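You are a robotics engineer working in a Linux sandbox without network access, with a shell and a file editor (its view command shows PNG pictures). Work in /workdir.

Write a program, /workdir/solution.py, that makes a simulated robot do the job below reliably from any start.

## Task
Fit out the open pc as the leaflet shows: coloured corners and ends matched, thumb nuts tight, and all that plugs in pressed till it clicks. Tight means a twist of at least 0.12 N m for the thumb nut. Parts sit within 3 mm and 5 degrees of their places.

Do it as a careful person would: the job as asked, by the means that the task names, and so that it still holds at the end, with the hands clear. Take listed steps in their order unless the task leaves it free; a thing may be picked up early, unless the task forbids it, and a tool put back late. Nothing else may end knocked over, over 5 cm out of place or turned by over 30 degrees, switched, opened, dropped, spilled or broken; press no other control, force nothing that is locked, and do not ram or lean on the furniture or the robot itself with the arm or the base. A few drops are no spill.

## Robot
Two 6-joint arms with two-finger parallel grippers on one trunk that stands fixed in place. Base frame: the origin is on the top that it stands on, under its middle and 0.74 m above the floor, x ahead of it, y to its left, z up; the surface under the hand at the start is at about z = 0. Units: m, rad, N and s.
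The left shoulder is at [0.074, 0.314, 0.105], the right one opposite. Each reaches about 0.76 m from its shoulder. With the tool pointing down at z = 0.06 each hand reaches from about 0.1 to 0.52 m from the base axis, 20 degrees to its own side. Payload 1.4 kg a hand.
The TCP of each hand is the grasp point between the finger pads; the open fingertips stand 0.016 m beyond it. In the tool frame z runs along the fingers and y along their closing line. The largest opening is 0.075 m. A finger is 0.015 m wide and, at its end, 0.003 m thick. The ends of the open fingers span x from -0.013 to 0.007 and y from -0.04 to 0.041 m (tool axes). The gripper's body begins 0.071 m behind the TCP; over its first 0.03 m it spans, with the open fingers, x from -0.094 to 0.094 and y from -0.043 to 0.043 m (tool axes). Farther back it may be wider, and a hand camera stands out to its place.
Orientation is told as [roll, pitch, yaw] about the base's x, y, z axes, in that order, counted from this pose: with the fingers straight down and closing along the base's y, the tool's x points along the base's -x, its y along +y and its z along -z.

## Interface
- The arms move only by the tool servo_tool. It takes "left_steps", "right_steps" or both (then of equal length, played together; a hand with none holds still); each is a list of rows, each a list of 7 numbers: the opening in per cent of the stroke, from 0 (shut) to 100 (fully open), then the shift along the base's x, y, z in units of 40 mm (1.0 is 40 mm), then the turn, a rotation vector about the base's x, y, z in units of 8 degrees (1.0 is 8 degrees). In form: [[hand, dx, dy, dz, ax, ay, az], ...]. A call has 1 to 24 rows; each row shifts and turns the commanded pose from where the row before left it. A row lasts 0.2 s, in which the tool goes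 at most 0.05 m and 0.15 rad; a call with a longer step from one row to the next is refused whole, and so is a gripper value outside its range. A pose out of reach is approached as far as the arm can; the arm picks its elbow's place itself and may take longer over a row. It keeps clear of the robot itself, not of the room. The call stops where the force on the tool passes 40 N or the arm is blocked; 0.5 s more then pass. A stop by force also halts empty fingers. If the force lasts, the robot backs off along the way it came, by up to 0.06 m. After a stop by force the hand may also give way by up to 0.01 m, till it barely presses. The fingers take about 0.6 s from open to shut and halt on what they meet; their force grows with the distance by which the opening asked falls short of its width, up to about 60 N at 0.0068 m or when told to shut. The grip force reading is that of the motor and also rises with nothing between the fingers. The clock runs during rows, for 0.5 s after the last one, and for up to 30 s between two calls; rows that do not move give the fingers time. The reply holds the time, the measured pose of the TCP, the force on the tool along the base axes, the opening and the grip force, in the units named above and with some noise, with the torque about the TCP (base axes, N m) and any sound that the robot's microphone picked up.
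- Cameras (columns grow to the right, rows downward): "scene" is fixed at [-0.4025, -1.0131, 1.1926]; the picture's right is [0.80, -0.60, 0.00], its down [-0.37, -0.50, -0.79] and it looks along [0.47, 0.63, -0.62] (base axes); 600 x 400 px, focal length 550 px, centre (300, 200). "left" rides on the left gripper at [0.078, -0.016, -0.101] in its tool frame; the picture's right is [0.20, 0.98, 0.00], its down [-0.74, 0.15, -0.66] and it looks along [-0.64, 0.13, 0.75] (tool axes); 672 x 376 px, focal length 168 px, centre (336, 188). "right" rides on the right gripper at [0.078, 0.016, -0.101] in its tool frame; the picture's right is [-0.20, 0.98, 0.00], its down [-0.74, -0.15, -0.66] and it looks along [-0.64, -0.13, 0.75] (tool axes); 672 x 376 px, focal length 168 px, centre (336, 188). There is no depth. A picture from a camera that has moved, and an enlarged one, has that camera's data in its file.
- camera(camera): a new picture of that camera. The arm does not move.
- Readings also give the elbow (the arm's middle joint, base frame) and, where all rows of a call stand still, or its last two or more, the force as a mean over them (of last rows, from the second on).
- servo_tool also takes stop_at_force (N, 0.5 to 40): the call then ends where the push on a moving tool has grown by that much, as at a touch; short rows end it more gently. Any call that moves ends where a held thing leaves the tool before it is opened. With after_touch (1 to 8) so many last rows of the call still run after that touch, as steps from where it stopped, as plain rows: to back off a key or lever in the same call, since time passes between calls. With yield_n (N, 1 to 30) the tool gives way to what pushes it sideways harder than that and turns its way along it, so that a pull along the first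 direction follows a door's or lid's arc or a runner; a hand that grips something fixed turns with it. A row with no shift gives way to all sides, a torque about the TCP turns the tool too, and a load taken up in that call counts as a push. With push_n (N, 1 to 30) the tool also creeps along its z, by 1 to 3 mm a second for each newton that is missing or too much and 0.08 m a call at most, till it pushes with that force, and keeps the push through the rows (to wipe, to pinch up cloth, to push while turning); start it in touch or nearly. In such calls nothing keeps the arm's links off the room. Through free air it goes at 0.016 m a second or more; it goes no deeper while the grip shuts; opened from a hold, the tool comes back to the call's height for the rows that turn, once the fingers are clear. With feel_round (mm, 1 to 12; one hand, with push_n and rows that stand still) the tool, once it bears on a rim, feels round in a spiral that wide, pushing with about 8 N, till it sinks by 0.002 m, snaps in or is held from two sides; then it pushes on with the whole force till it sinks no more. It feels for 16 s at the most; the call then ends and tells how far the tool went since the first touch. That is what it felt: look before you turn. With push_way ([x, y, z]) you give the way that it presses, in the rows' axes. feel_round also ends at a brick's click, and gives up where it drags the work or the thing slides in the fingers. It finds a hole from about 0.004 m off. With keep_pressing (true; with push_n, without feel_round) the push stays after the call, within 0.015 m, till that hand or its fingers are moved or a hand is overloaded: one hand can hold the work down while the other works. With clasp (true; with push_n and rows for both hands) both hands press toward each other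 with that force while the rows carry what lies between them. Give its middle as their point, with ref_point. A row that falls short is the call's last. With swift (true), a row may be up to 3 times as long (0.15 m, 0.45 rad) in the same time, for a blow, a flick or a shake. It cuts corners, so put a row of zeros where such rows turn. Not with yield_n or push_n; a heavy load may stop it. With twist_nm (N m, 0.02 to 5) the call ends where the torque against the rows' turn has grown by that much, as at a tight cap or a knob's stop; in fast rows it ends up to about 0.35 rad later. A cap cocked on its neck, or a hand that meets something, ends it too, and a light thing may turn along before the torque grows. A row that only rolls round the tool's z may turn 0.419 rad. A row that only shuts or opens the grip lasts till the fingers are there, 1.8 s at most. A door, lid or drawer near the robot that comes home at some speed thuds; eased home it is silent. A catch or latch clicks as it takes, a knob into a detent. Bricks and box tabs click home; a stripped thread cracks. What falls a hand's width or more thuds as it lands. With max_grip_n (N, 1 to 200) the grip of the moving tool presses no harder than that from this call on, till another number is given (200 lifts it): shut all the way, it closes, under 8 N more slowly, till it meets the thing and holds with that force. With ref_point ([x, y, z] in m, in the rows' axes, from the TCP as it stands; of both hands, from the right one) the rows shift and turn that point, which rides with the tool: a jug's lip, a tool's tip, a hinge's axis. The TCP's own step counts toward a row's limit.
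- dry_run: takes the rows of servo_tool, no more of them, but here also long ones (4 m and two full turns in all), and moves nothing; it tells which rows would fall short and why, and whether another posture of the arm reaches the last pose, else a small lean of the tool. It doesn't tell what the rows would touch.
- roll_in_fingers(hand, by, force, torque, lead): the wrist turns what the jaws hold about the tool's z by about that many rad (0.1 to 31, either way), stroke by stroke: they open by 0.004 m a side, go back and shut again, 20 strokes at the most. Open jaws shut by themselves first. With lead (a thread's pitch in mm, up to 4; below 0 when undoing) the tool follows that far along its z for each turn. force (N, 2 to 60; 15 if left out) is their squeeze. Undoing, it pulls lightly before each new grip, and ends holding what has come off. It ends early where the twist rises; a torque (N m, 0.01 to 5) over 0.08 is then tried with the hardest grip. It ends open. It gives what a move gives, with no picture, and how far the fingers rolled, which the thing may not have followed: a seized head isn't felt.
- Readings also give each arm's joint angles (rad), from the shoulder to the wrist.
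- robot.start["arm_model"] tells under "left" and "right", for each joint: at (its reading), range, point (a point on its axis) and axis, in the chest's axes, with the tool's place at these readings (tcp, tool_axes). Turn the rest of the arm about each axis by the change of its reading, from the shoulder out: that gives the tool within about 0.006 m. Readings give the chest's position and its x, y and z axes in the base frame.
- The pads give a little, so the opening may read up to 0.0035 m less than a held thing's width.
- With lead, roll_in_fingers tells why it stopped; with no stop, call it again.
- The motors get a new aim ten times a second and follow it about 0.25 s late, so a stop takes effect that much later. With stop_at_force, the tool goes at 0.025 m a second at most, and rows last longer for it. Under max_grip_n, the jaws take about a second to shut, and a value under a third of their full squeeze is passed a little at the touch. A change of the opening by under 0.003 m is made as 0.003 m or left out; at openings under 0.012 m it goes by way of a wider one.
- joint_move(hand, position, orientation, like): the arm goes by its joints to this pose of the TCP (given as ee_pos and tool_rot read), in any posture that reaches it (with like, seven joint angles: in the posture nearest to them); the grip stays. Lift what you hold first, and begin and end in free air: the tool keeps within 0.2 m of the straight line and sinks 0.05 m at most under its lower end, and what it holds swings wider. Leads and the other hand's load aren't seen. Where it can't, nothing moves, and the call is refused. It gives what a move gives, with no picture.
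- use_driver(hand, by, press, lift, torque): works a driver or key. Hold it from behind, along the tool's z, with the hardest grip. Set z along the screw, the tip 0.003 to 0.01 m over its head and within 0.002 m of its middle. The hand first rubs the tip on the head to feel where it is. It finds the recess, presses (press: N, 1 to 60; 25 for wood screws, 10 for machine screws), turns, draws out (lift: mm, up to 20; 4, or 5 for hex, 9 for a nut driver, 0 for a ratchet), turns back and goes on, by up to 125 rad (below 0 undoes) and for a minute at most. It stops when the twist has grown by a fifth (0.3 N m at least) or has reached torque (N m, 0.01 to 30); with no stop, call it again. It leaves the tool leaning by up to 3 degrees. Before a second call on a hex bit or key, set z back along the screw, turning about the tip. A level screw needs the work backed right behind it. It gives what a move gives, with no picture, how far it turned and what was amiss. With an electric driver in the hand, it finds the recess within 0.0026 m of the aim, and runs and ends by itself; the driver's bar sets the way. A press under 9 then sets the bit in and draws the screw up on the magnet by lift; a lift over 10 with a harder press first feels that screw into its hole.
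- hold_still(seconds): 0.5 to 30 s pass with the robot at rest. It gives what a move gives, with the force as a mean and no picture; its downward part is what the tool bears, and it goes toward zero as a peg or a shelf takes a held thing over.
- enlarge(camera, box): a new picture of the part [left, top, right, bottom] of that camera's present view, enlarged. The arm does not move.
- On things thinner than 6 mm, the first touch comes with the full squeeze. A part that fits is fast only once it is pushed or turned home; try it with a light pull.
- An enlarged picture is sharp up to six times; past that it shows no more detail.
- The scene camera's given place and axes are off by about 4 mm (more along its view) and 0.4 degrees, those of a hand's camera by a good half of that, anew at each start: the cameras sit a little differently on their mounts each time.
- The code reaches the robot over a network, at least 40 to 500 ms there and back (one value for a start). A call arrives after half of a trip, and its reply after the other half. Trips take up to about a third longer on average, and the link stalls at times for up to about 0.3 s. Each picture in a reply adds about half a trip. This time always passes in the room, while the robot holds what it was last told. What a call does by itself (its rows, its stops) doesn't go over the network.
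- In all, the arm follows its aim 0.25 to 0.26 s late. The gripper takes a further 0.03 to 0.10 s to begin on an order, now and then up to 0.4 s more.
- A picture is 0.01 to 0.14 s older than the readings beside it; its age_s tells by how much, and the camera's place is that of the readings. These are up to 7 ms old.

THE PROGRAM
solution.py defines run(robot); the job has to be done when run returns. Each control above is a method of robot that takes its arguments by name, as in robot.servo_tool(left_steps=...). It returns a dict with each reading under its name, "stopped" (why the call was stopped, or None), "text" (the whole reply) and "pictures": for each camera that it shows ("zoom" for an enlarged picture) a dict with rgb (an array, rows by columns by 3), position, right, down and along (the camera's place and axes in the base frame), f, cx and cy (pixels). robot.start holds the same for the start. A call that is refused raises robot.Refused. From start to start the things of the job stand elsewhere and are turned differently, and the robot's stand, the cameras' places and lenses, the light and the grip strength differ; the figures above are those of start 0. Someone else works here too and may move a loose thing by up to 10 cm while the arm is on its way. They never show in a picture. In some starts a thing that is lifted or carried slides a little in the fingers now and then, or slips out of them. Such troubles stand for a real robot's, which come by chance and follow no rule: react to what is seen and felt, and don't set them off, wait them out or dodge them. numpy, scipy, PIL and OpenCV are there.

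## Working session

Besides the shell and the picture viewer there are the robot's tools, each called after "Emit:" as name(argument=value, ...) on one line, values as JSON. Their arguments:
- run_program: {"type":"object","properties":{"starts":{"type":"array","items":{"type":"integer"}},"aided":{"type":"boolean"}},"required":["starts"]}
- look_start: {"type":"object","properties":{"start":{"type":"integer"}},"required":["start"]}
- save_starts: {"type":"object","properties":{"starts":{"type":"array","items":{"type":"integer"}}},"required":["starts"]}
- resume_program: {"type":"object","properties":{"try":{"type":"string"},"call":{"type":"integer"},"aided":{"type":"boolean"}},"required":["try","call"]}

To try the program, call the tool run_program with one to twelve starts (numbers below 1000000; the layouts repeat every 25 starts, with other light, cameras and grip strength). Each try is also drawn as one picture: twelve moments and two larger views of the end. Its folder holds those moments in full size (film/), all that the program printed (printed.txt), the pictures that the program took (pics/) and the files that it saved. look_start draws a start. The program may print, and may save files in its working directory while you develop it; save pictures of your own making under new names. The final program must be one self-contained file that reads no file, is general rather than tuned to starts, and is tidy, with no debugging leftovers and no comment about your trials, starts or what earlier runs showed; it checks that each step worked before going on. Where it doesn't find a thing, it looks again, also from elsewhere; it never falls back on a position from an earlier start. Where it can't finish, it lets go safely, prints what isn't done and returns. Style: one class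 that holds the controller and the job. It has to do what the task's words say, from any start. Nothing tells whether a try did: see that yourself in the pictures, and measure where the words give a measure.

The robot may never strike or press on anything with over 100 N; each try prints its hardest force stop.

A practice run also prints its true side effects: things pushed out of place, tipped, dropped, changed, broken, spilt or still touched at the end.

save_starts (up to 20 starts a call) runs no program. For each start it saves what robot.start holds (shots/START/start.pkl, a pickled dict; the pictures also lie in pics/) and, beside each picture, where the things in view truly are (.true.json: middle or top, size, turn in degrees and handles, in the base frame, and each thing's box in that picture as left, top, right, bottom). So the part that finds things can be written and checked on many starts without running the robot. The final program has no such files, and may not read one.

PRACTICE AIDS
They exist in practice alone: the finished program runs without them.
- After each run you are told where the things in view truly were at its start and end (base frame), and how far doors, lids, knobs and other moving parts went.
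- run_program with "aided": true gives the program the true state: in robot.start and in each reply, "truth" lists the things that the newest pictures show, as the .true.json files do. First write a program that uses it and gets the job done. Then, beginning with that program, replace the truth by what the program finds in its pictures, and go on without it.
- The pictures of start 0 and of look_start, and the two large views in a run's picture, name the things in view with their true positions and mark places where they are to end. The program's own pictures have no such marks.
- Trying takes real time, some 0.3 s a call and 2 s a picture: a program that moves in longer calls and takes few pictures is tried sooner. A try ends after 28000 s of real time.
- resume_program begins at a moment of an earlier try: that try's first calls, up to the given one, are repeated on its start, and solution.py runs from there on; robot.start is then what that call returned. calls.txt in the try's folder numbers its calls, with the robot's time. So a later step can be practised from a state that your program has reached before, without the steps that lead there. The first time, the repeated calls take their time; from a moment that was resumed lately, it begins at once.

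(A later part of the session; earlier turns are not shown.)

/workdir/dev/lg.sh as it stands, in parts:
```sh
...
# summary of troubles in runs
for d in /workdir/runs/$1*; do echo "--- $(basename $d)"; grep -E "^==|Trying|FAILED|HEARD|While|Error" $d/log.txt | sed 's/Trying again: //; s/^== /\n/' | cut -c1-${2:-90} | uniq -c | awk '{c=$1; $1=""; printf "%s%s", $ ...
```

Emit:
run_program(starts=[64,79,80,81,84,67,82,83,72,76,65,73])

```text
start 64: the program ran to its end; ended at 832 s after 380 calls; force stops 0; side effects: none; picture: runs/054_start64/film.png
truly, at the start (base frame, m): processor middle [0.273, 0.132, 0.023], turned -89.0 degrees; large heat sink middle [0.122, 0.136, 0.018], turned -18.0 degrees; white case fan middle [0.27, 0.026, 0.036], turned -89.0 degrees; power supply middle [0.473, 0.12, 0.028], turned -24.0 degrees; thumb nut middle [0.158, 0.235, 0.008], turned 56.0 degrees; thumb nut middle [0.396, 0.136, 0.008], turned 92.0 degrees; thumb nut middle [0.151, 0.277, 0.008], turned -119.0 degrees; red cooler fan middle [0.405, 0.004, 0.008], turned 33.0 degrees; small heat sink middle [0.534, 0.017, 0.01], turned -4.0 degrees; memory module middle [0.198, 0.72, 0.029], turned -111.0 degrees; memory module middle [0.239, 0.704, 0.029], turned -111.0 degrees; graphics card middle [0.511, 0.473, 0.008], turned -90.0 degrees; network card middle [0.161, 0.433, 0.006], turned -65.0 degrees; disk drive middle [0.373, 0.652, 0.046], turned -111.0 degrees; disk drive middle [0.416, 0.635, 0.046], turned -111.0 degrees; number pad middle [0.366, -0.29, 0.008], turned -90.0 degrees
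truly, at the end (base frame, m): large heat sink middle [0.418, 0.416, 0.042], turned 90.0 degrees; power supply middle [0.473, 0.12, 0.028], turned -24.0 degrees; thumb nut middle [0.455, 0.377, 0.053], turned 45.0 degrees; thumb nut middle [0.455, 0.452, 0.053], turned -161.0 degrees; thumb nut middle [0.38, 0.452, 0.053], turned 135.0 degrees; thumb nut middle [0.38, 0.377, 0.053], turned 174.0 degrees; red cooler fan middle [0.405, 0.004, 0.008], turned 33.0 degrees; small heat sink middle [0.534, 0.017, 0.01], turned -4.0 degrees; memory module middle [0.198, 0.72, 0.029], turned -111.0 degrees; memory module middle [0.239, 0.704, 0.029], turned -111.0 degrees; graphics card middle [0.511, 0.473, 0.008], turned -90.0 degrees; network card middle [0.161, 0.433, 0.006], turned -65.0 degrees; disk drive middle [0.373, 0.652, 0.046], turned -111.0 degrees; disk drive middle [0.416, 0.635, 0.046], turned -111.0 degrees; open pc middle [0.368, 0.37, 0.02], turned -90.0 degrees; number pad middle [0.366, -0.29, 0.008], turned -90.0 degrees
RESULT 0.0:45 1.0:56 2.0:52 2.1:72 2.2:93 2.3:47 calls 380 time 832 cpu 54

start 79: the program ran to its end; ended at 1005 s after 502 calls; force stops 0; side effects: none; picture: runs/054_start79/film.png
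truly, at the start (base frame, m): processor middle [0.261, -0.054, 0.023], turned -90.0 degrees; large heat sink middle [0.396, -0.079, 0.018], turned -86.0 degrees; white case fan middle [0.257, -0.16, 0.036], turned -90.0 degrees; power supply middle [0.58, -0.166, 0.028], turned -128.0 degrees; thumb nut middle [0.122, 0.147, 0.008], turned -135.0 degrees; thumb nut middle [0.198, -0.246, 0.008], turned 167.0 degrees; thumb nut middle [0.138, -0.188, 0.008], turned 29.0 degrees; thumb nut middle [0.5, -0.077, 0.008], turned -67.0 degrees; red cooler fan middle [0.097, -0.069, 0.008], turned 23.0 degrees; small heat sink middle [0.377, -0.196, 0.01], turned -99.0 degrees; memory module middle [0.273, 0.416, 0.029], turned -88.0 degrees; memory module middle [0.317, 0.417, 0.029], turned -88.0 degrees; graphics card middle [0.413, 0.421, 0.043], turned -88.0 degrees; network card middle [0.17, 0.375, 0.006], turned 111.0 degrees; disk drive middle [0.461, 0.422, 0.046], turned -88.0 degrees; disk drive middle [0.507, 0.423, 0.046], turned -88.0 degrees
truly, at the end (base frame, m): large heat sink middle [0.417, 0.214, 0.042], turned -90.0 degrees; white case fan middle [0.257, -0.16, 0.036], turned -90.0 degrees; power supply middle [0.58, -0.166, 0.028], turned -128.0 degrees; thumb nut middle [0.122, 0.147, 0.008], turned -135.0 degrees; thumb nut middle [0.099, 0.038, 0.008], turned -171.0 degrees; thumb nut middle [0.455, 0.252, 0.053], turned 113.0 degrees; thumb nut middle [0.455, 0.177, 0.053], turned -136.0 degrees; red cooler fan middle [0.097, -0.069, 0.008], turned 23.0 degrees; small heat sink middle [0.377, -0.196, 0.01], turned -99.0 degrees; memory module middle [0.273, 0.416, 0.029], turned -88.0 degrees; memory module middle [0.317, 0.417, 0.029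], turned -88.0 degrees; graphics card middle [0.413, 0.421, 0.043], turned -88.0 degrees; network card middle [0.17, 0.375, 0.006], turned 111.0 degrees; disk drive middle [0.461, 0.422, 0.046], turned -88.0 degrees; disk drive middle [0.507, 0.423, 0.046], turned -88.0 degrees; two key cap middle [0.276, -0.392, 0.006], turned -108.0 degrees
RESULT 0.0:45 1.0:49 2.0:68 2.1:58 2.2:CAP calls 503 time 1005 cpu 64

start 80: the program ran to its end; ended at 1124 s after 499 calls; force stops 0; side effects: none; picture: runs/054_start80/film.png
truly, at the start (base frame, m): processor middle [0.261, -0.154, 0.023], turned -90.0 degrees; large heat sink middle [0.41, -0.164, 0.018], turned -90.0 degrees; power supply middle [0.504, -0.137, 0.028], turned -1.0 degrees; thumb nut middle [0.212, 0.003, 0.008], turned -167.0 degrees; thumb nut middle [0.196, -0.245, 0.008], turned 156.0 degrees; thumb nut middle [0.166, 0.084, 0.008], turned -144.0 degrees; red cooler fan middle [0.486, -0.264, 0.008], turned 127.0 degrees; small heat sink middle [0.116, -0.149, 0.01], turned 83.0 degrees; memory module middle [0.271, 0.36, 0.029], turned -89.0 degrees; memory module middle [0.315, 0.36, 0.029], turned -89.0 degrees; graphics card middle [0.182, 0.182, 0.008], turned -12.0 degrees; network card middle [0.171, 0.36, 0.006], turned -108.0 degrees; disk drive middle [0.459, 0.362, 0.046], turned -89.0 degrees; disk drive middle [0.505, 0.363, 0.046], turned -89.0 degrees; slotted foam holder middle [0.389, 0.361, 0.014], turned -89.0 degrees; plus key cap middle [0.424, -0.381, 0.006], turned -82.0 degrees
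truly, at the end (base frame, m): large heat sink middle [0.417, 0.115, 0.042], turned -90.0 degrees; white case fan middle [0.257, -0.26, 0.036], turned -90.0 degrees; power supply middle [0.504, -0.137, 0.028], turned -1.0 degrees; thumb nut middle [0.163, -0.007, 0.008], turned -119.0 degrees; thumb nut middle [0.455, 0.078, 0.053], turned -163.0 degrees; thumb nut middle [0.455, 0.153, 0.053], turned 135.0 degrees; red cooler fan middle [0.486, -0.264, 0.008], turned 127.0 degrees; memory module middle [0.271, 0.36, 0.029], turned -89.0 degrees; memory module middle [0.315, 0.36, 0.029], turned -89.0 degrees; graphics card middle [0.182, 0.182, 0.008], turned -12.0 degrees; network card middle [0.171, 0.36, 0.006], turned -108.0 degrees; disk drive middle [0.459, 0.362, 0.046], turned -89.0 degrees; disk drive middle [0.505, 0.363, 0.046], turned -89.0 degrees; three key cap middle [0.279, -0.436, 0.006], turned -68.0 degrees; one key cap middle [0.279, -0.386, 0.006], turned -71.0 degrees; two key cap middle [0.276, -0.492, 0.006], turned -108.0 degrees
RESULT 0.0:46 1.0:59 2.0:116 2.1:228/1 2.2:CAP calls 500 time 1124 cpu 54

start 81: the program ran to its end; ended at 1018 s after 502 calls; force stops 0; side effects: none; picture: runs/054_start81/film.png
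truly, at the start (base frame, m): processor middle [0.193, -0.212, 0.023], turned -85.0 degrees; large heat sink middle [0.083, -0.114, 0.018], turned 165.0 degrees; white case fan middle [0.198, -0.318, 0.036], turned -85.0 degrees; power supply middle [0.462, -0.195, 0.028], turned -5.0 degrees; thumb nut middle [0.494, -0.275, 0.008], turned -21.0 degrees; thumb nut middle [0.564, -0.289, 0.008], turned -13.0 degrees; thumb nut middle [0.203, 0.1, 0.008], turned -128.0 degrees; thumb nut middle [0.591, -0.342, 0.008], turned 178.0 degrees; red cooler fan middle [0.445, -0.356, 0.008], turned -80.0 degrees; small heat sink middle [0.613, -0.242, 0.01], turned -179.0 degrees; memory module middle [0.27, 0.326, 0.029], turned -92.0 degrees; memory module middle [0.314, 0.325, 0.029], turned -92.0 degrees; graphics card middle [0.504, 0.417, 0.013], turned -178.0 degrees; network card middle [0.165, 0.296, 0.006], turned 63.0 degrees; disk drive middle [0.457, 0.319, 0.046], turned -92.0 degrees; disk drive middle [0.503, 0.317, 0.046], turned -92.0 degrees
truly, at the end (base frame, m): large heat sink middle [0.418, 0.065, 0.042], turned -91.0 degrees; white case fan middle [0.198, -0.318, 0.036], turned -85.0 degrees; power supply middle [0.462, -0.195, 0.028], turned -5.0 degrees; thumb nut middle [0.456, 0.103, 0.053], turned 46.0 degrees; thumb nut middle [0.381, 0.103, 0.053], turned -46.0 degrees; thumb nut middle [0.456, 0.028, 0.053], turned 133.0 degrees; thumb nut middle [0.154, 0.042, 0.019], turned -125.0 degrees; red cooler fan middle [0.445, -0.356, 0.008], turned -80.0 degrees; small heat sink middle [0.613, -0.242, 0.01], turned -179.0 degrees; memory module middle [0.27, 0.326, 0.029], turned -92.0 degrees; memory module middle [0.314, 0.325, 0.029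], turned -92.0 degrees; graphics card middle [0.504, 0.417, 0.013], turned -178.0 degrees; network card middle [0.165, 0.296, 0.006], turned 63.0 degrees; disk drive middle [0.457, 0.319, 0.046], turned -92.0 degrees; disk drive middle [0.503, 0.317, 0.046], turned -92.0 degrees; one key cap middle [0.279, -0.436, 0.006], turned -71.0 degrees
RESULT 0.0:64 1.0:49 2.0:74 2.1:149/1 2.2:67 2.3:CAP calls 503 time 1018 cpu 51

start 84: the program ran to its end; ended at 725 s after 376 calls; force stops 0; side effects: none; picture: runs/054_start84/film.png
truly, at the start (base frame, m): processor middle [0.261, -0.054, 0.023], turned -90.0 degrees; large heat sink middle [0.403, -0.056, 0.018], turned -76.0 degrees; white case fan middle [0.257, -0.16, 0.036], turned -90.0 degrees; power supply middle [0.5, -0.187, 0.028], turned -144.0 degrees; thumb nut middle [0.094, 0.061, 0.008], turned 141.0 degrees; thumb nut middle [0.154, -0.222, 0.008], turned -89.0 degrees; thumb nut middle [0.152, 0.096, 0.008], turned -112.0 degrees; thumb nut middle [0.189, 0.022, 0.008], turned 13.0 degrees; red cooler fan middle [0.178, -0.131, 0.008], turned 178.0 degrees; small heat sink middle [0.394, -0.19, 0.01], turned -74.0 degrees; memory module middle [0.172, 0.441, 0.029], turned -83.0 degrees; memory module middle [0.216, 0.447, 0.029], turned -83.0 degrees; graphics card middle [0.454, 0.545, 0.008], turned 132.0 degrees; network card middle [0.111, 0.486, 0.006], turned 114.0 degrees; disk drive middle [0.359, 0.465, 0.046], turned -83.0 degrees; disk drive middle [0.405, 0.471, 0.046], turned -83.0 degrees
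truly, at the end (base frame, m): large heat sink middle [0.416, 0.216, 0.042], turned -89.0 degrees; white case fan middle [0.257, -0.16, 0.036], turned -90.0 degrees; power supply middle [0.5, -0.187, 0.028], turned -144.0 degrees; thumb nut middle [0.455, 0.178, 0.053], turned 135.0 degrees; thumb nut middle [0.379, 0.253, 0.053], turned -136.0 degrees; thumb nut middle [0.454, 0.253, 0.053], turned -136.0 degrees; thumb nut middle [0.38, 0.178, 0.053], turned 156.0 degrees; red cooler fan middle [0.178, -0.131, 0.008], turned 178.0 degrees; small heat sink middle [0.394, -0.19, 0.01], turned -74.0 degrees; memory module middle [0.172, 0.441, 0.029], turned -83.0 degrees; memory module middle [0.216, 0.447, 0.029], turned -83.0 degrees; graphics card middle [0.454, 0.545, 0.008], turned 132.0 degrees; network card middle [0.111, 0.486, 0.006], turned 114.0 degrees; disk drive middle [0.359, 0.465, 0.046], turned -83.0 degrees; disk drive middle [0.405, 0.471, 0.046], turned -83.0 degrees; two key cap middle [0.276, -0.392, 0.006], turned -108.0 degrees
RESULT 0.0:44 1.0:55 2.0:51 2.1:46 2.2:81 2.3:84/1 calls 376 time 725 cpu 53

start 67: the program ran to its end; ended at 929 s after 500 calls; force stops 0; side effects: none; picture: runs/054_start67/film.png
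truly, at the start (base frame, m): processor middle [0.261, -0.354, 0.023], turned -90.0 degrees; large heat sink middle [0.402, -0.383, 0.018], turned 85.0 degrees; white case fan middle [0.257, -0.46, 0.036], turned -90.0 degrees; power supply middle [0.499, -0.39, 0.028], turned 1.0 degrees; thumb nut middle [0.257, -0.293, 0.011], turned 64.0 degrees; thumb nut middle [0.176, -0.217, 0.008], turned 131.0 degrees; thumb nut middle [0.182, -0.422, 0.008], turned 136.0 degrees; thumb nut middle [0.164, -0.274, 0.008], turned 65.0 degrees; red cooler fan middle [0.437, -0.511, 0.008], turned 151.0 degrees; small heat sink middle [0.621, -0.379, 0.01], turned -144.0 degrees; memory module middle [0.254, 0.165, 0.029], turned -95.0 degrees; memory module middle [0.297, 0.161, 0.029], turned -95.0 degrees; graphics card middle [0.168, 0.039, 0.008], turned 25.0 degrees; network card middle [0.165, 0.182, 0.006], turned 1.0 degrees; disk drive middle [0.441, 0.148, 0.046], turned -95.0 degrees; disk drive middle [0.487, 0.143, 0.046], turned -95.0 degrees
truly, at the end (base frame, m): large heat sink middle [0.417, -0.085, 0.041], turned 90.0 degrees; white case fan middle [0.257, -0.46, 0.036], turned -90.0 degrees; power supply middle [0.499, -0.39, 0.028], turned 1.0 degrees; thumb nut middle [0.106, -0.078, 0.019], turned -11.0 degrees; thumb nut middle [0.176, -0.217, 0.008], turned 131.0 degrees; thumb nut middle [0.182, -0.422, 0.008], turned 136.0 degrees; thumb nut middle [0.164, -0.274, 0.008], turned 65.0 degrees; red cooler fan middle [0.437, -0.511, 0.008], turned 151.0 degrees; small heat sink middle [0.621, -0.379, 0.01], turned -144.0 degrees; memory module middle [0.254, 0.165, 0.029], turned -95.0 degrees; memory module middle [0.297, 0.161, 0.029],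 turned -95.0 degrees; graphics card middle [0.168, 0.039, 0.008], turned 25.0 degrees; network card middle [0.165, 0.182, 0.006], turned 1.0 degrees; disk drive middle [0.441, 0.148, 0.046], turned -95.0 degrees; disk drive middle [0.487, 0.143, 0.046], turned -95.0 degrees; purple usb lead middle [0.212, 0.46, 0.003]
RESULT 0.0:47 1.0:48 2.0:CAP 2.1:CAP calls 502 time 929 cpu 67

start 82: the program ran to its end; ended at 520 s after 259 calls; force stops 0; side effects: none; picture: runs/054_start82/film.png
truly, at the start (base frame, m): processor middle [0.233, -0.183, 0.023], turned -91.0 degrees; large heat sink middle [0.41, -0.173, 0.018], turned -89.0 degrees; white case fan middle [0.228, -0.289, 0.036], turned -91.0 degrees; power supply middle [0.499, -0.144, 0.028], turned -1.0 degrees; thumb nut middle [0.473, -0.292, 0.008], turned 169.0 degrees; thumb nut middle [0.389, -0.315, 0.008], turned 65.0 degrees; thumb nut middle [0.218, 0.016, 0.008], turned 81.0 degrees; thumb nut middle [0.555, -0.255, 0.008], turned 145.0 degrees; red cooler fan middle [0.03, -0.161, 0.008], turned -100.0 degrees; small heat sink middle [0.652, -0.289, 0.01], turned 68.0 degrees; memory module middle [0.229, 0.372, 0.029], turned -85.0 degrees; memory module middle [0.273, 0.376, 0.029], turned -85.0 degrees; graphics card middle [0.452, 0.276, 0.008], turned 15.0 degrees; network card middle [0.176, 0.371, 0.011], turned -22.0 degrees; disk drive middle [0.416, 0.388, 0.046], turned -85.0 degrees; disk drive middle [0.462, 0.391, 0.046], turned -85.0 degrees
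truly, at the end (base frame, m): large heat sink middle [0.41, -0.173, 0.018], turned -89.0 degrees; white case fan middle [0.228, -0.289, 0.036], turned -91.0 degrees; power supply middle [0.499, -0.144, 0.028], turned -1.0 degrees; thumb nut middle [0.473, -0.292, 0.008], turned 169.0 degrees; thumb nut middle [0.389, -0.315, 0.008], turned 65.0 degrees; thumb nut middle [0.218, 0.016, 0.008], turned 81.0 degrees; thumb nut middle [0.555, -0.255, 0.008], turned 145.0 degrees; small heat sink middle [0.652, -0.289, 0.01], turned 68.0 degrees; memory module middle [0.39, 0.024, 0.032], turned 0.0 degrees; memory module middle [0.39, 0.05, 0.033], turned 0.0 degrees; graphics card middle [0.452, 0.276, 0.008], turned 15.0 degrees; network card middle [0.286, 0.168, 0.042], turned -90.0 degrees; disk drive middle [0.316, -0.012, 0.044], turned 0.0 degrees; disk drive middle [0.462, 0.391, 0.046], turned -85.0 degrees; one key cap middle [0.279, -0.386, 0.006], turned -71.0 degrees; three key cap middle [0.279, -0.436, 0.006], turned -68.0 degrees
RESULT 6.0:46 6.1:50 7.0:93 9.0:55 calls 259 time 520 cpu 19

start 83: the program ran to its end; ended at 917 s after 488 calls; force stops 0; side effects: pc net is still touched; picture: runs/054_start83/film.png
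truly, at the start (base frame, m): processor middle [0.262, -0.252, 0.023], turned -90.0 degrees; large heat sink middle [0.403, -0.254, 0.018], turned -86.0 degrees; white case fan middle [0.259, -0.358, 0.036], turned -90.0 degrees; power supply middle [0.539, -0.342, 0.028], turned 19.0 degrees; thumb nut middle [0.216, -0.017, 0.008], turned -169.0 degrees; thumb nut middle [0.075, -0.11, 0.008], turned 80.0 degrees; thumb nut middle [0.368, -0.415, 0.008], turned 121.0 degrees; red cooler fan middle [0.444, -0.378, 0.008], turned -74.0 degrees; small heat sink middle [0.485, -0.46, 0.01], turned 113.0 degrees; memory module middle [0.262, 0.27, 0.029], turned -92.0 degrees; memory module middle [0.306, 0.268, 0.029], turned -92.0 degrees; graphics card middle [0.392, 0.35, 0.04], turned 81.0 degrees; network card middle [0.166, 0.202, 0.006], turned 174.0 degrees; disk drive middle [0.45, 0.262, 0.046], turned -92.0 degrees; disk drive middle [0.496, 0.26, 0.046], turned -92.0 degrees; slotted foam holder middle [0.38, 0.265, 0.014], turned -92.0 degrees
truly, at the end (base frame, m): processor middle [0.256, -0.295, 0.023], turned -89.0 degrees; large heat sink middle [0.403, -0.254, 0.018], turned -86.0 degrees; power supply middle [0.539, -0.342, 0.028], turned 19.0 degrees; thumb nut middle [0.075, -0.11, 0.008], turned 80.0 degrees; thumb nut middle [0.371, -0.412, 0.008], turned 46.0 degrees; red cooler fan middle [0.444, -0.378, 0.008], turned -74.0 degrees; small heat sink middle [0.485, -0.46, 0.01], turned 113.0 degrees; memory module middle [0.23, -0.177, 0.045], turned -2.0 degrees; memory module middle [0.23, -0.151, 0.045], turned -2.0 degrees; graphics card middle [0.391, 0.351, 0.04], turned 80.0 degrees; network card middle [0.126, -0.028, 0.091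], turned -100.0 degrees; disk drive middle [0.448, 0.262, 0.046], turned -93.0 degrees; disk drive middle [0.494, 0.26, 0.046], turned -93.0 degrees; open pc middle [0.21, -0.13, 0.032], turned -92.0 degrees; purple usb lead middle [0.212, 0.56, 0.003]; purple usb plug middle [0.316, 0.529, 0.005], turned -90.0 degrees
RESULT 6.0:291/2 6.1:55 7.0:CAP calls 489 time 917 cpu 37

start 72: the program ran to its end; ended at 574 s after 281 calls; force stops 0; side effects: none; picture: runs/054_start72/film.png
truly, at the start (base frame, m): processor middle [0.275, -0.087, 0.023], turned -90.0 degrees; large heat sink middle [0.427, -0.069, 0.018], turned -78.0 degrees; white case fan middle [0.271, -0.193, 0.036], turned -90.0 degrees; power supply middle [0.572, -0.124, 0.028], turned 93.0 degrees; thumb nut middle [0.115, -0.071, 0.008], turned -63.0 degrees; thumb nut middle [0.222, 0.161, 0.008], turned 46.0 degrees; thumb nut middle [0.51, 0.028, 0.008], turned 26.0 degrees; thumb nut middle [0.448, -0.222, 0.008], turned -166.0 degrees; red cooler fan middle [0.156, 0.089, 0.008], turned 76.0 degrees; small heat sink middle [0.465, -0.154, 0.01], turned -179.0 degrees; memory module middle [0.259, 0.475, 0.029], turned -90.0 degrees; memory module middle [0.303, 0.475, 0.029], turned -90.0 degrees; graphics card middle [0.189, 0.432, 0.008], turned 97.0 degrees; network card middle [0.18, 0.282, 0.006], turned -125.0 degrees; disk drive middle [0.447, 0.476, 0.046], turned -90.0 degrees; disk drive middle [0.493, 0.477, 0.046], turned -90.0 degrees
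truly, at the end (base frame, m): processor middle [0.275, -0.087, 0.023], turned -90.0 degrees; large heat sink middle [0.427, -0.069, 0.018], turned -78.0 degrees; power supply middle [0.572, -0.124, 0.028], turned 93.0 degrees; thumb nut middle [0.222, 0.161, 0.008], turned 46.0 degrees; thumb nut middle [0.51, 0.028, 0.008], turned 26.0 degrees; thumb nut middle [0.448, -0.222, 0.008], turned -166.0 degrees; red cooler fan middle [0.156, 0.089, 0.008], turned 76.0 degrees; small heat sink middle [0.465, -0.154, 0.01], turned -179.0 degrees; memory module middle [0.39, 0.124, 0.033], turned 0.0 degrees; memory module middle [0.39, 0.15, 0.032], turned 0.0 degrees; graphics card middle [0.189, 0.432, 0.008], turned 97.0 degrees; network card middle [0.286, 0.268, 0.042], turned -90.0 degrees; disk drive middle [0.316, 0.088, 0.044], turned 0.0 degrees; disk drive middle [0.493, 0.477, 0.046], turned -90.0 degrees; two key cap middle [0.276, -0.392, 0.006], turned -108.0 degrees; three key cap middle [0.279, -0.336, 0.006], turned -68.0 degrees
RESULT 6.0:50 6.1:52 7.0:118 9.0:46 calls 281 time 574 cpu 22

start 76: the program ran to its end; ended at 863 s after 450 calls; force stops 0; side effects: none; picture: runs/054_start76/film.png
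truly, at the start (base frame, m): processor middle [0.268, -0.392, 0.023], turned -93.0 degrees; large heat sink middle [0.151, -0.414, 0.018], turned 149.0 degrees; white case fan middle [0.259, -0.498, 0.036], turned -93.0 degrees; power supply middle [0.531, -0.41, 0.028], turned 94.0 degrees; thumb nut middle [0.397, -0.433, 0.008], turned 21.0 degrees; thumb nut middle [0.188, -0.262, 0.008], turned 24.0 degrees; thumb nut middle [0.187, -0.015, 0.008], turned 88.0 degrees; thumb nut middle [0.332, -0.406, 0.016], turned 81.0 degrees; red cooler fan middle [0.533, -0.504, 0.008], turned 179.0 degrees; small heat sink middle [0.392, -0.381, 0.01], turned 135.0 degrees; memory module middle [0.206, 0.185, 0.029], turned -104.0 degrees; memory module middle [0.248, 0.174, 0.029], turned -104.0 degrees; graphics card middle [0.342, 0.151, 0.043], turned -104.0 degrees; network card middle [0.291, 0.26, 0.017], turned -78.0 degrees; disk drive middle [0.388, 0.138, 0.046], turned -104.0 degrees; disk drive middle [0.433, 0.127, 0.046], turned -104.0 degrees
truly, at the end (base frame, m): processor middle [0.268, -0.392, 0.023], turned -93.0 degrees; large heat sink middle [0.151, -0.414, 0.018], turned 149.0 degrees; white case fan middle [0.259, -0.498, 0.036], turned -93.0 degrees; power supply middle [0.531, -0.41, 0.028], turned 94.0 degrees; thumb nut middle [0.397, -0.433, 0.008], turned 21.0 degrees; thumb nut middle [0.188, -0.262, 0.008], turned 24.0 degrees; thumb nut middle [0.187, -0.015, 0.008], turned 88.0 degrees; thumb nut middle [0.332, -0.406, 0.016], turned 81.0 degrees; red cooler fan middle [0.533, -0.504, 0.008], turned 179.0 degrees; small heat sink middle [0.392, -0.381, 0.01], turned 135.0 degrees; memory module middle [0.39, -0.176, 0.032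], turned 0.0 degrees; memory module middle [0.39, -0.15, 0.033], turned 0.0 degrees; graphics card middle [0.341, 0.151, 0.043], turned -104.0 degrees; network card middle [0.286, -0.032, 0.042], turned -90.0 degrees; disk drive middle [0.189, -0.111, 0.037], turned 137.0 degrees; disk drive middle [0.432, 0.127, 0.046], turned -104.0 degrees
RESULT 6.0:98 6.1:108 7.0:141/1 9.0:CAP calls 451 time 863 cpu 45

start 65: the program ran to its end; ended at 768 s after 408 calls; force stops 0; side effects: none; picture: runs/054_start65/film.png
truly, at the start (base frame, m): processor middle [0.172, -0.173, 0.023], turned -51.0 degrees; large heat sink middle [0.432, -0.216, 0.018], turned 82.0 degrees; white case fan middle [0.235, -0.258, 0.036], turned -51.0 degrees; power supply middle [0.571, -0.291, 0.028], turned -91.0 degrees; thumb nut middle [0.177, 0.064, 0.008], turned -84.0 degrees; thumb nut middle [0.461, -0.109, 0.008], turned 119.0 degrees; thumb nut middle [0.508, -0.08, 0.008], turned -103.0 degrees; thumb nut middle [0.485, -0.4, 0.008], turned 17.0 degrees; red cooler fan middle [0.553, -0.201, 0.008], turned 43.0 degrees; small heat sink middle [0.151, -0.029, 0.01], turned -37.0 degrees; memory module middle [0.25, 0.335, 0.029], turned -90.0 degrees; memory module middle [0.294, 0.335, 0.029], turned -90.0 degrees; graphics card middle [0.193, 0.35, 0.008], turned 86.0 degrees; network card middle [0.57, 0.327, 0.006], turned -152.0 degrees; disk drive middle [0.438, 0.335, 0.046], turned -90.0 degrees; disk drive middle [0.484, 0.335, 0.046], turned -90.0 degrees
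truly, at the end (base frame, m): processor middle [0.173, -0.174, 0.022], turned -51.0 degrees; large heat sink middle [0.432, -0.216, 0.018], turned 82.0 degrees; white case fan middle [0.236, -0.259, 0.036], turned -51.0 degrees; power supply middle [0.571, -0.291, 0.028], turned -91.0 degrees; thumb nut middle [0.174, 0.063, 0.008], turned -153.0 degrees; thumb nut middle [0.465, -0.106, 0.008], turned 44.0 degrees; thumb nut middle [0.508, -0.08, 0.008], turned -103.0 degrees; thumb nut middle [0.485, -0.4, 0.008], turned 17.0 degrees; red cooler fan middle [0.553, -0.201, 0.008], turned 43.0 degrees; small heat sink middle [0.151, -0.029, 0.01], turned -37.0 degrees; memory module middle [0.105, 0.117, 0.066], turned -44.0 degrees; memory module middle [0.332, -0.029, 0.041], turned -4.0 degrees; graphics card middle [0.193, 0.35, 0.008], turned 86.0 degrees; network card middle [0.57, 0.327, 0.006], turned -152.0 degrees; disk drive middle [0.436, 0.335, 0.046], turned -90.0 degrees; disk drive middle [0.482, 0.335, 0.046], turned -90.0 degrees
RESULT 6.0:79 6.1:CAP calls 409 time 768 cpu 40

start 73: the program ran to its end; ended at 671 s after 339 calls; force stops 0; side effects: none; picture: runs/054_start73/film.png
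truly, at the start (base frame, m): large heat sink middle [0.406, -0.156, 0.018], turned -71.0 degrees; white case fan middle [0.253, -0.265, 0.036], turned -90.0 degrees; power supply middle [0.561, -0.239, 0.028], turned 144.0 degrees; thumb nut middle [0.187, 0.08, 0.008], turned -140.0 degrees; thumb nut middle [0.475, -0.245, 0.008], turned -157.0 degrees; thumb nut middle [0.126, -0.144, 0.008], turned -14.0 degrees; thumb nut middle [0.18, -0.017, 0.008], turned 154.0 degrees; red cooler fan middle [0.382, -0.263, 0.008], turned -90.0 degrees; small heat sink middle [0.445, -0.338, 0.01], turned 175.0 degrees; memory module middle [0.276, 0.363, 0.029], turned -89.0 degrees; memory module middle [0.32, 0.364, 0.029], turned -89.0 degrees; graphics card middle [0.389, 0.234, 0.024], turned 0.0 degrees; network card middle [0.165, 0.311, 0.006], turned 171.0 degrees; disk drive middle [0.463, 0.367, 0.046], turned -89.0 degrees; disk drive middle [0.509, 0.367, 0.046], turned -89.0 degrees; slotted foam holder middle [0.394, 0.365, 0.014], turned -89.0 degrees
truly, at the end (base frame, m): processor middle [0.258, -0.159, 0.023], turned -90.0 degrees; large heat sink middle [0.406, -0.156, 0.018], turned -71.0 degrees; white case fan middle [0.253, -0.265, 0.036], turned -90.0 degrees; power supply middle [0.561, -0.239, 0.028], turned 144.0 degrees; thumb nut middle [0.187, 0.08, 0.008], turned -140.0 degrees; thumb nut middle [0.475, -0.245, 0.008], turned -157.0 degrees; thumb nut middle [0.18, -0.017, 0.008], turned 154.0 degrees; red cooler fan middle [0.382, -0.263, 0.008], turned -90.0 degrees; small heat sink middle [0.445, -0.338, 0.01], turned 175.0 degrees; memory module middle [0.39, 0.024, 0.033], turned 0.0 degrees; memory module middle [0.39, 0.05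, 0.033], turned 0.0 degrees; graphics card middle [0.389, 0.235, 0.024], turned 0.0 degrees; network card middle [0.286, 0.168, 0.042], turned -91.0 degrees; disk drive middle [0.316, -0.012, 0.044], turned 0.0 degrees; disk drive middle [0.509, 0.367, 0.046], turned -89.0 degrees; three key cap middle [0.279, -0.436, 0.006], turned -68.0 degrees
RESULT 6.0:66 6.1:50 7.0:129 9.0:79 calls 339 time 671 cpu 37
```

```bash
cd /workdir; for s in 83 65; do echo "#### $s"; grep -E "^==|touch|seen|pressed|HEARD|Trying|MOVED|STOPPED|felt|FAILED|shown" runs/054_start$s/log.txt | sed 's/  */ /g' | cut -c1-150 | head -75; done
```

```text
#### 83
== 6.0 memory module
[44] touch [-0.1 -0.2 0. 0.6 -0.2 6.4] F [ 1. -1.6 3. ] drift [0. 0. 0.] 
[46] seen [-0.1 -0.3 -0.1 0.3 -0.3 6.9] height 7.3 F [ 1. -1.6 3. ] rim
[48] felt F [ 0.5 -2.2 12. ] {'stopped': None, 'time_s': 98.9, "left joints allow a turn about the tool's z of": [1.396, -1.222], 'the left tool went 
[51] seen [ 0. -0.5 0.1 0.8 -0.2 1.9] height 2.4 F [ 5.1 -2. 0.8] in
[57] STOPPED stopped in row 6 (left hand): the arm was blocked; the commanded pose is now the measured one
[58] pressed 35 F [-6.6 7.6 -1.9] silent
[83] touch [-0.2 -0.5 -0.2 -0. -0.9 2.9] F [ 3.7 -3.9 -1.9] drift [ 0.3 -0.1 0. ] 
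[85] seen [-0.4 -0.3 0.1 0.7 -0.4 3.3] height 3.7 F [ 3.7 -3.9 -1.9] in
[91] STOPPED stopped in row 6 (left hand): the arm was blocked; the commanded pose is now the measured one
[92] pressed 35 F [-2.4 2.9 -1.2] silent
Trying again: the memory module does not go home.
[108] shown memory module refused found 0.68 choice 0 1.00 0.15 0.17 0.04 0.15 0.04 0.07 0.47 0.66
[115] PC MOVED [ 0. 0. 1.3 -3.3 -4.5 0. ]
[134] touch [-0.3 -0.2 0.1 0.7 -0.1 5.7] F [ 1.8 -1.6 4.4] drift [ 0.5 -0.5 0. ] 
[136] seen [-0.1 -0.4 0.2 1.1 -0.1 6.6] height 7.0 F [ 1.8 -1.6 4.4] rim
[151] touch [-0.3 -0.1 0.1 -1.4 -0.1 5.2] F [ 2. -2.3 3.4] drift [ 1. -0.5 0. ] 
[153] seen [-0.4 -0.2 0.2 -1.3 -0.3 6.5] height 6.7 F [ 2. -2.3 3.4] rim
[166] touch [ 0.1 -0.1 0.1 -0.1 0.4 5.7] F [ 1.4 -2.1 5.8] drift [ 0.2 -0.6 0. ] 
[168] seen [-0.1 -0.1 0.1 -0.9 -0.3 6.1] height 6.2 F [ 1.4 -2.1 5.8] rim
[184] touch [-0.6 -0.3 0.1 1.1 -0.1 4.8] F [ 1.4 -1.6 2.9] drift [-0.1 -0.6 0. ] 
[186] seen [-0.7 -0.2 0.1 1.2 -0.4 5.3] height 5.5 F [ 1.4 -1.6 2.9] rim
[188] felt F [ 0.5 -1.9 12.1] {'stopped': None, 'time_s': 350.3, "left joints allow a turn about the tool's z of": [1.92, -1.222], 'the left tool went
[191] seen [-0. -0.6 0.3 2.1 0.8 2.7] height 3.4 F [ 7.1 -6.7 3.2] in
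[198] STOPPED stopped in row 4 (left hand): the arm was blocked; the commanded pose is now the measured one
[199] pressed 38 F [-4.4 4.2 -2.1] silent
[223] touch [-0.2 -0.3 0. -1.1 1.3 3. ] F [-0.4 -1. -5.4] drift [ 0.8 -1.3 0. ] 
[225] seen [-0.6 -0.3 0.2 0.8 -0.6 3.3] height 3.6 F [-0.4 -1. -5.4] in
[232] STOPPED stopped in row 1 (left hand): the arm was blocked; the commanded pose is now the measured one
[233] pressed 38 F [ 3.5 -2.9 1.6] silent
Trying again: the memory module does not go home.
[249] shown memory module refused found 0.66 choice 0 1.00 0.16 0.22 0.07 0.12 0.05 0.07 0.47 0.71
[280] touch [-0.4 -0.1 0.1 -0. -0. 5.3] F [ 1.4 -2.1 4.7] drift [ 0.9 -1.3 0. ] 
[282] seen [-0.6 -0. 0.1 -0.4 -0.5 5.4] height 5.4 F [ 1.4 -2.1 4.7] rim
[284] felt F [ 0.6 -0.3 11.3] {'stopped': None, 'time_s': 529.5, "left joints allow a turn about the tool's z of": [2.967, -1.222], 'the left tool wen
[287] seen [-0.4 -0.4 0.1 0.2 0. 3.2] height 3.7 F [ 6. -4.8 0.4] in
[294] HEARD snap
[294] STOPPED stopped in row 5 (left hand): the arm was blocked; the commanded pose is now the measured one
[295] pressed 38 F [-0.5 -0.3 -0.5] click
== 6.1 memory module
[338] touch [-0.1 -0. 0. -0. -0.6 5.7] F [ 0.7 -1.5 5.4] drift [0. 0. 0.] 
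[340] seen [-0. -0.1 0.1 -0. -0.5 6.5] height 6.6 F [ 0.7 -1.5 5.4] rim
[342] felt F [ 1.4 -6.1 11.2] {'stopped': None, 'time_s': 646.9, "left joints allow a turn about the tool's z of": [1.222, -1.222], 'the left tool wen
[345] seen [-0.1 -0.3 0.2 0.2 -0.4 2.9] height 3.3 F [ 2.8 -3.7 0.1] in
[350] HEARD snap
[350] pressed 31 F [-1.7 0.6 25.4] click
== 7.0 network card
[421] touch [ 0.5 -0.1 0. -0.5 0.6 0.2] F [-0.5 0.4 6. ] drift [0. 0. 0.] 
[422] PC MOVED [ 0. 0. 0.9 -3.4 0.5 0. ]
[423] seen [ 0.4 0.1 -0.1 0.5 0. 1. ] height 1.3 F [-0.5 0.4 6. ] in
[428] HEARD snap
[428] pressed 31 F [ 0.4 0.1 26.1] click
FAILED network card Budget('calls')
[488] HEARD pop
#### 65
== 6.0 memory module
[39] touch [ 0. -0.2 0.2 0.5 -0.1 6.7] F [ 1.4 -2.1 4.2] drift [0. 0. 0.] 
[41] seen [ 0.3 -0.2 0.4 0.9 0.6 7.3] height 7.5 F [ 1.4 -2.1 4.2] rim
[54] touch [ 0.1 -0.1 0.1 -0.4 -0.1 5.6] F [ 3.1 -2.5 5.6] drift [0.4 0.1 0. ] 
[56] seen [ 0.2 -0.1 0.3 -0.7 0.5 6.1] height 6.2 F [ 3.1 -2.5 5.6] rim
[72] touch [-0.1 -0.3 0.3 0.8 -0.3 5.8] F [-0.7 0.5 2.7] drift [0.1 0.3 0. ] 
[74] seen [ 0.1 -0.1 0.3 0.6 0.3 6.7] height 6.8 F [-0.7 0.5 2.7] rim
[76] felt F [-0.9 -0.6 10.1] {'stopped': None, 'time_s': 138.8, "left joints allow a turn about the tool's z of": [2.793, -1.396], 'the left tool went
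[79] seen [-0.1 -0.3 0.3 0.4 0.6 2.1] height 2.4 F [ 1.7 -1. -1.3] in
[83] HEARD snap
[83] pressed 27 F [ 0.8 1.1 25.2] click
== 6.1 memory module
[123] touch [-0.4 -0.1 0.2 0.2 -0.6 5.3] F [ 1.4 -1.8 4.5] drift [0. 0. 0.] 
[125] seen [-0.3 -0.2 0.4 0.9 0.1 6.3] height 6.6 F [ 1.4 -1.8 4.5] rim
[142] touch [-0.3 -0.1 0. -1. -0.8 3.9] F [ 2.7 -2. 4.6] drift [ 0.3 -0.1 0. ] 
[144] seen [-0.4 0.1 -0. -1.8 -0. 4.4] height 4.6 F [ 2.7 -2. 4.6] rim
[168] touch [-0.4 -0.2 0. 0. 0.3 5.6] F [-1. 0.1 1.9] drift [-0.5 -0.4 0. ] 
[170] seen [ 0.5 0.4 0.5 -1.9 0.2 6.1] height 6.6 F [-1. 0.1 1.9] rim
[185] touch [-0.3 -0.4 0.3 2.1 0.2 5.7] F [ 2.7 -2.2 5.3] drift [-1.1 -0.2 0. ] 
[187] seen [-0.4 -0.2 0.4 1. 0.3 6.1] height 6.3 F [ 2.7 -2.2 5.3] rim
[189] felt F [ 0.1 -1.4 11. ] {'stopped': None, 'time_s': 348.5, "left joints allow a turn about the tool's z of": [2.793, -1.396], 'the left tool wen
[192] seen [-0.8 -0.9 0.3 0.7 -0. 3.2] height 4.4 F [ 0.2 0.2 -0.7] rim
[200] STOPPED stopped in row 5 (left hand): the arm was blocked; the commanded pose is now the measured one
[201] pressed 41 F [ 7.8 -5.1 2.4] silent
[226] touch [ 0.2 -0.2 -0.1 1. 0.6 3.1] F [-0.5 0. -3.6] drift [-0.3 -0.1 0. ] 
[228] seen [-0. -1.2 0.2 1.1 -0.2 3.3] height 4.7 F [-0.5 0. -3.6] rim
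[230] felt F [ 2.7 -2.4 10.5] {'stopped': None, 'time_s': 429.7, "left joints allow a turn about the tool's z of": [2.793, -1.396], 'the left tool wen
[233] seen [-0.7 -1.3 0.3 0.9 0.3 2.6] height 4.1 F [-0.2 0.1 -0.7] in
[241] STOPPED stopped in row 5 (left hand): the arm was blocked; the commanded pose is now the measured one
[242] pressed 41 F [ 0.1 0. -2.1] silent
Trying again: the memory module does not go home.
[259] shown memory module refused found 0.59 choice 0 1.00 0.82 0.86 0.37 0.61 0.13 0.20 0.22 0.63
Trying again: the seat of the memory module could not be made out.
[283] PC MOVED [ 0. 0. -3.7 -56.7 -79. 0. ]
[298] shown memory module found 0.62 choice 0 1.00 0.17 0.24 0.06 0.13 0.05 0.09 0.48 0.65
[323] touch [-0.4 -0.4 -0.1 0.3 -0.6 4. ] F [-1.5 1.3 3.5] drift [ 0.2 -0.3 0. ] 
[325] seen [-1.9 -2.1 -0.1 1.5 1.5 6.6] height 9.1 F [-1.5 1.3 3.5] 
Trying again: the memory module does not go home.
FAILED memory module Budget('calls')
```

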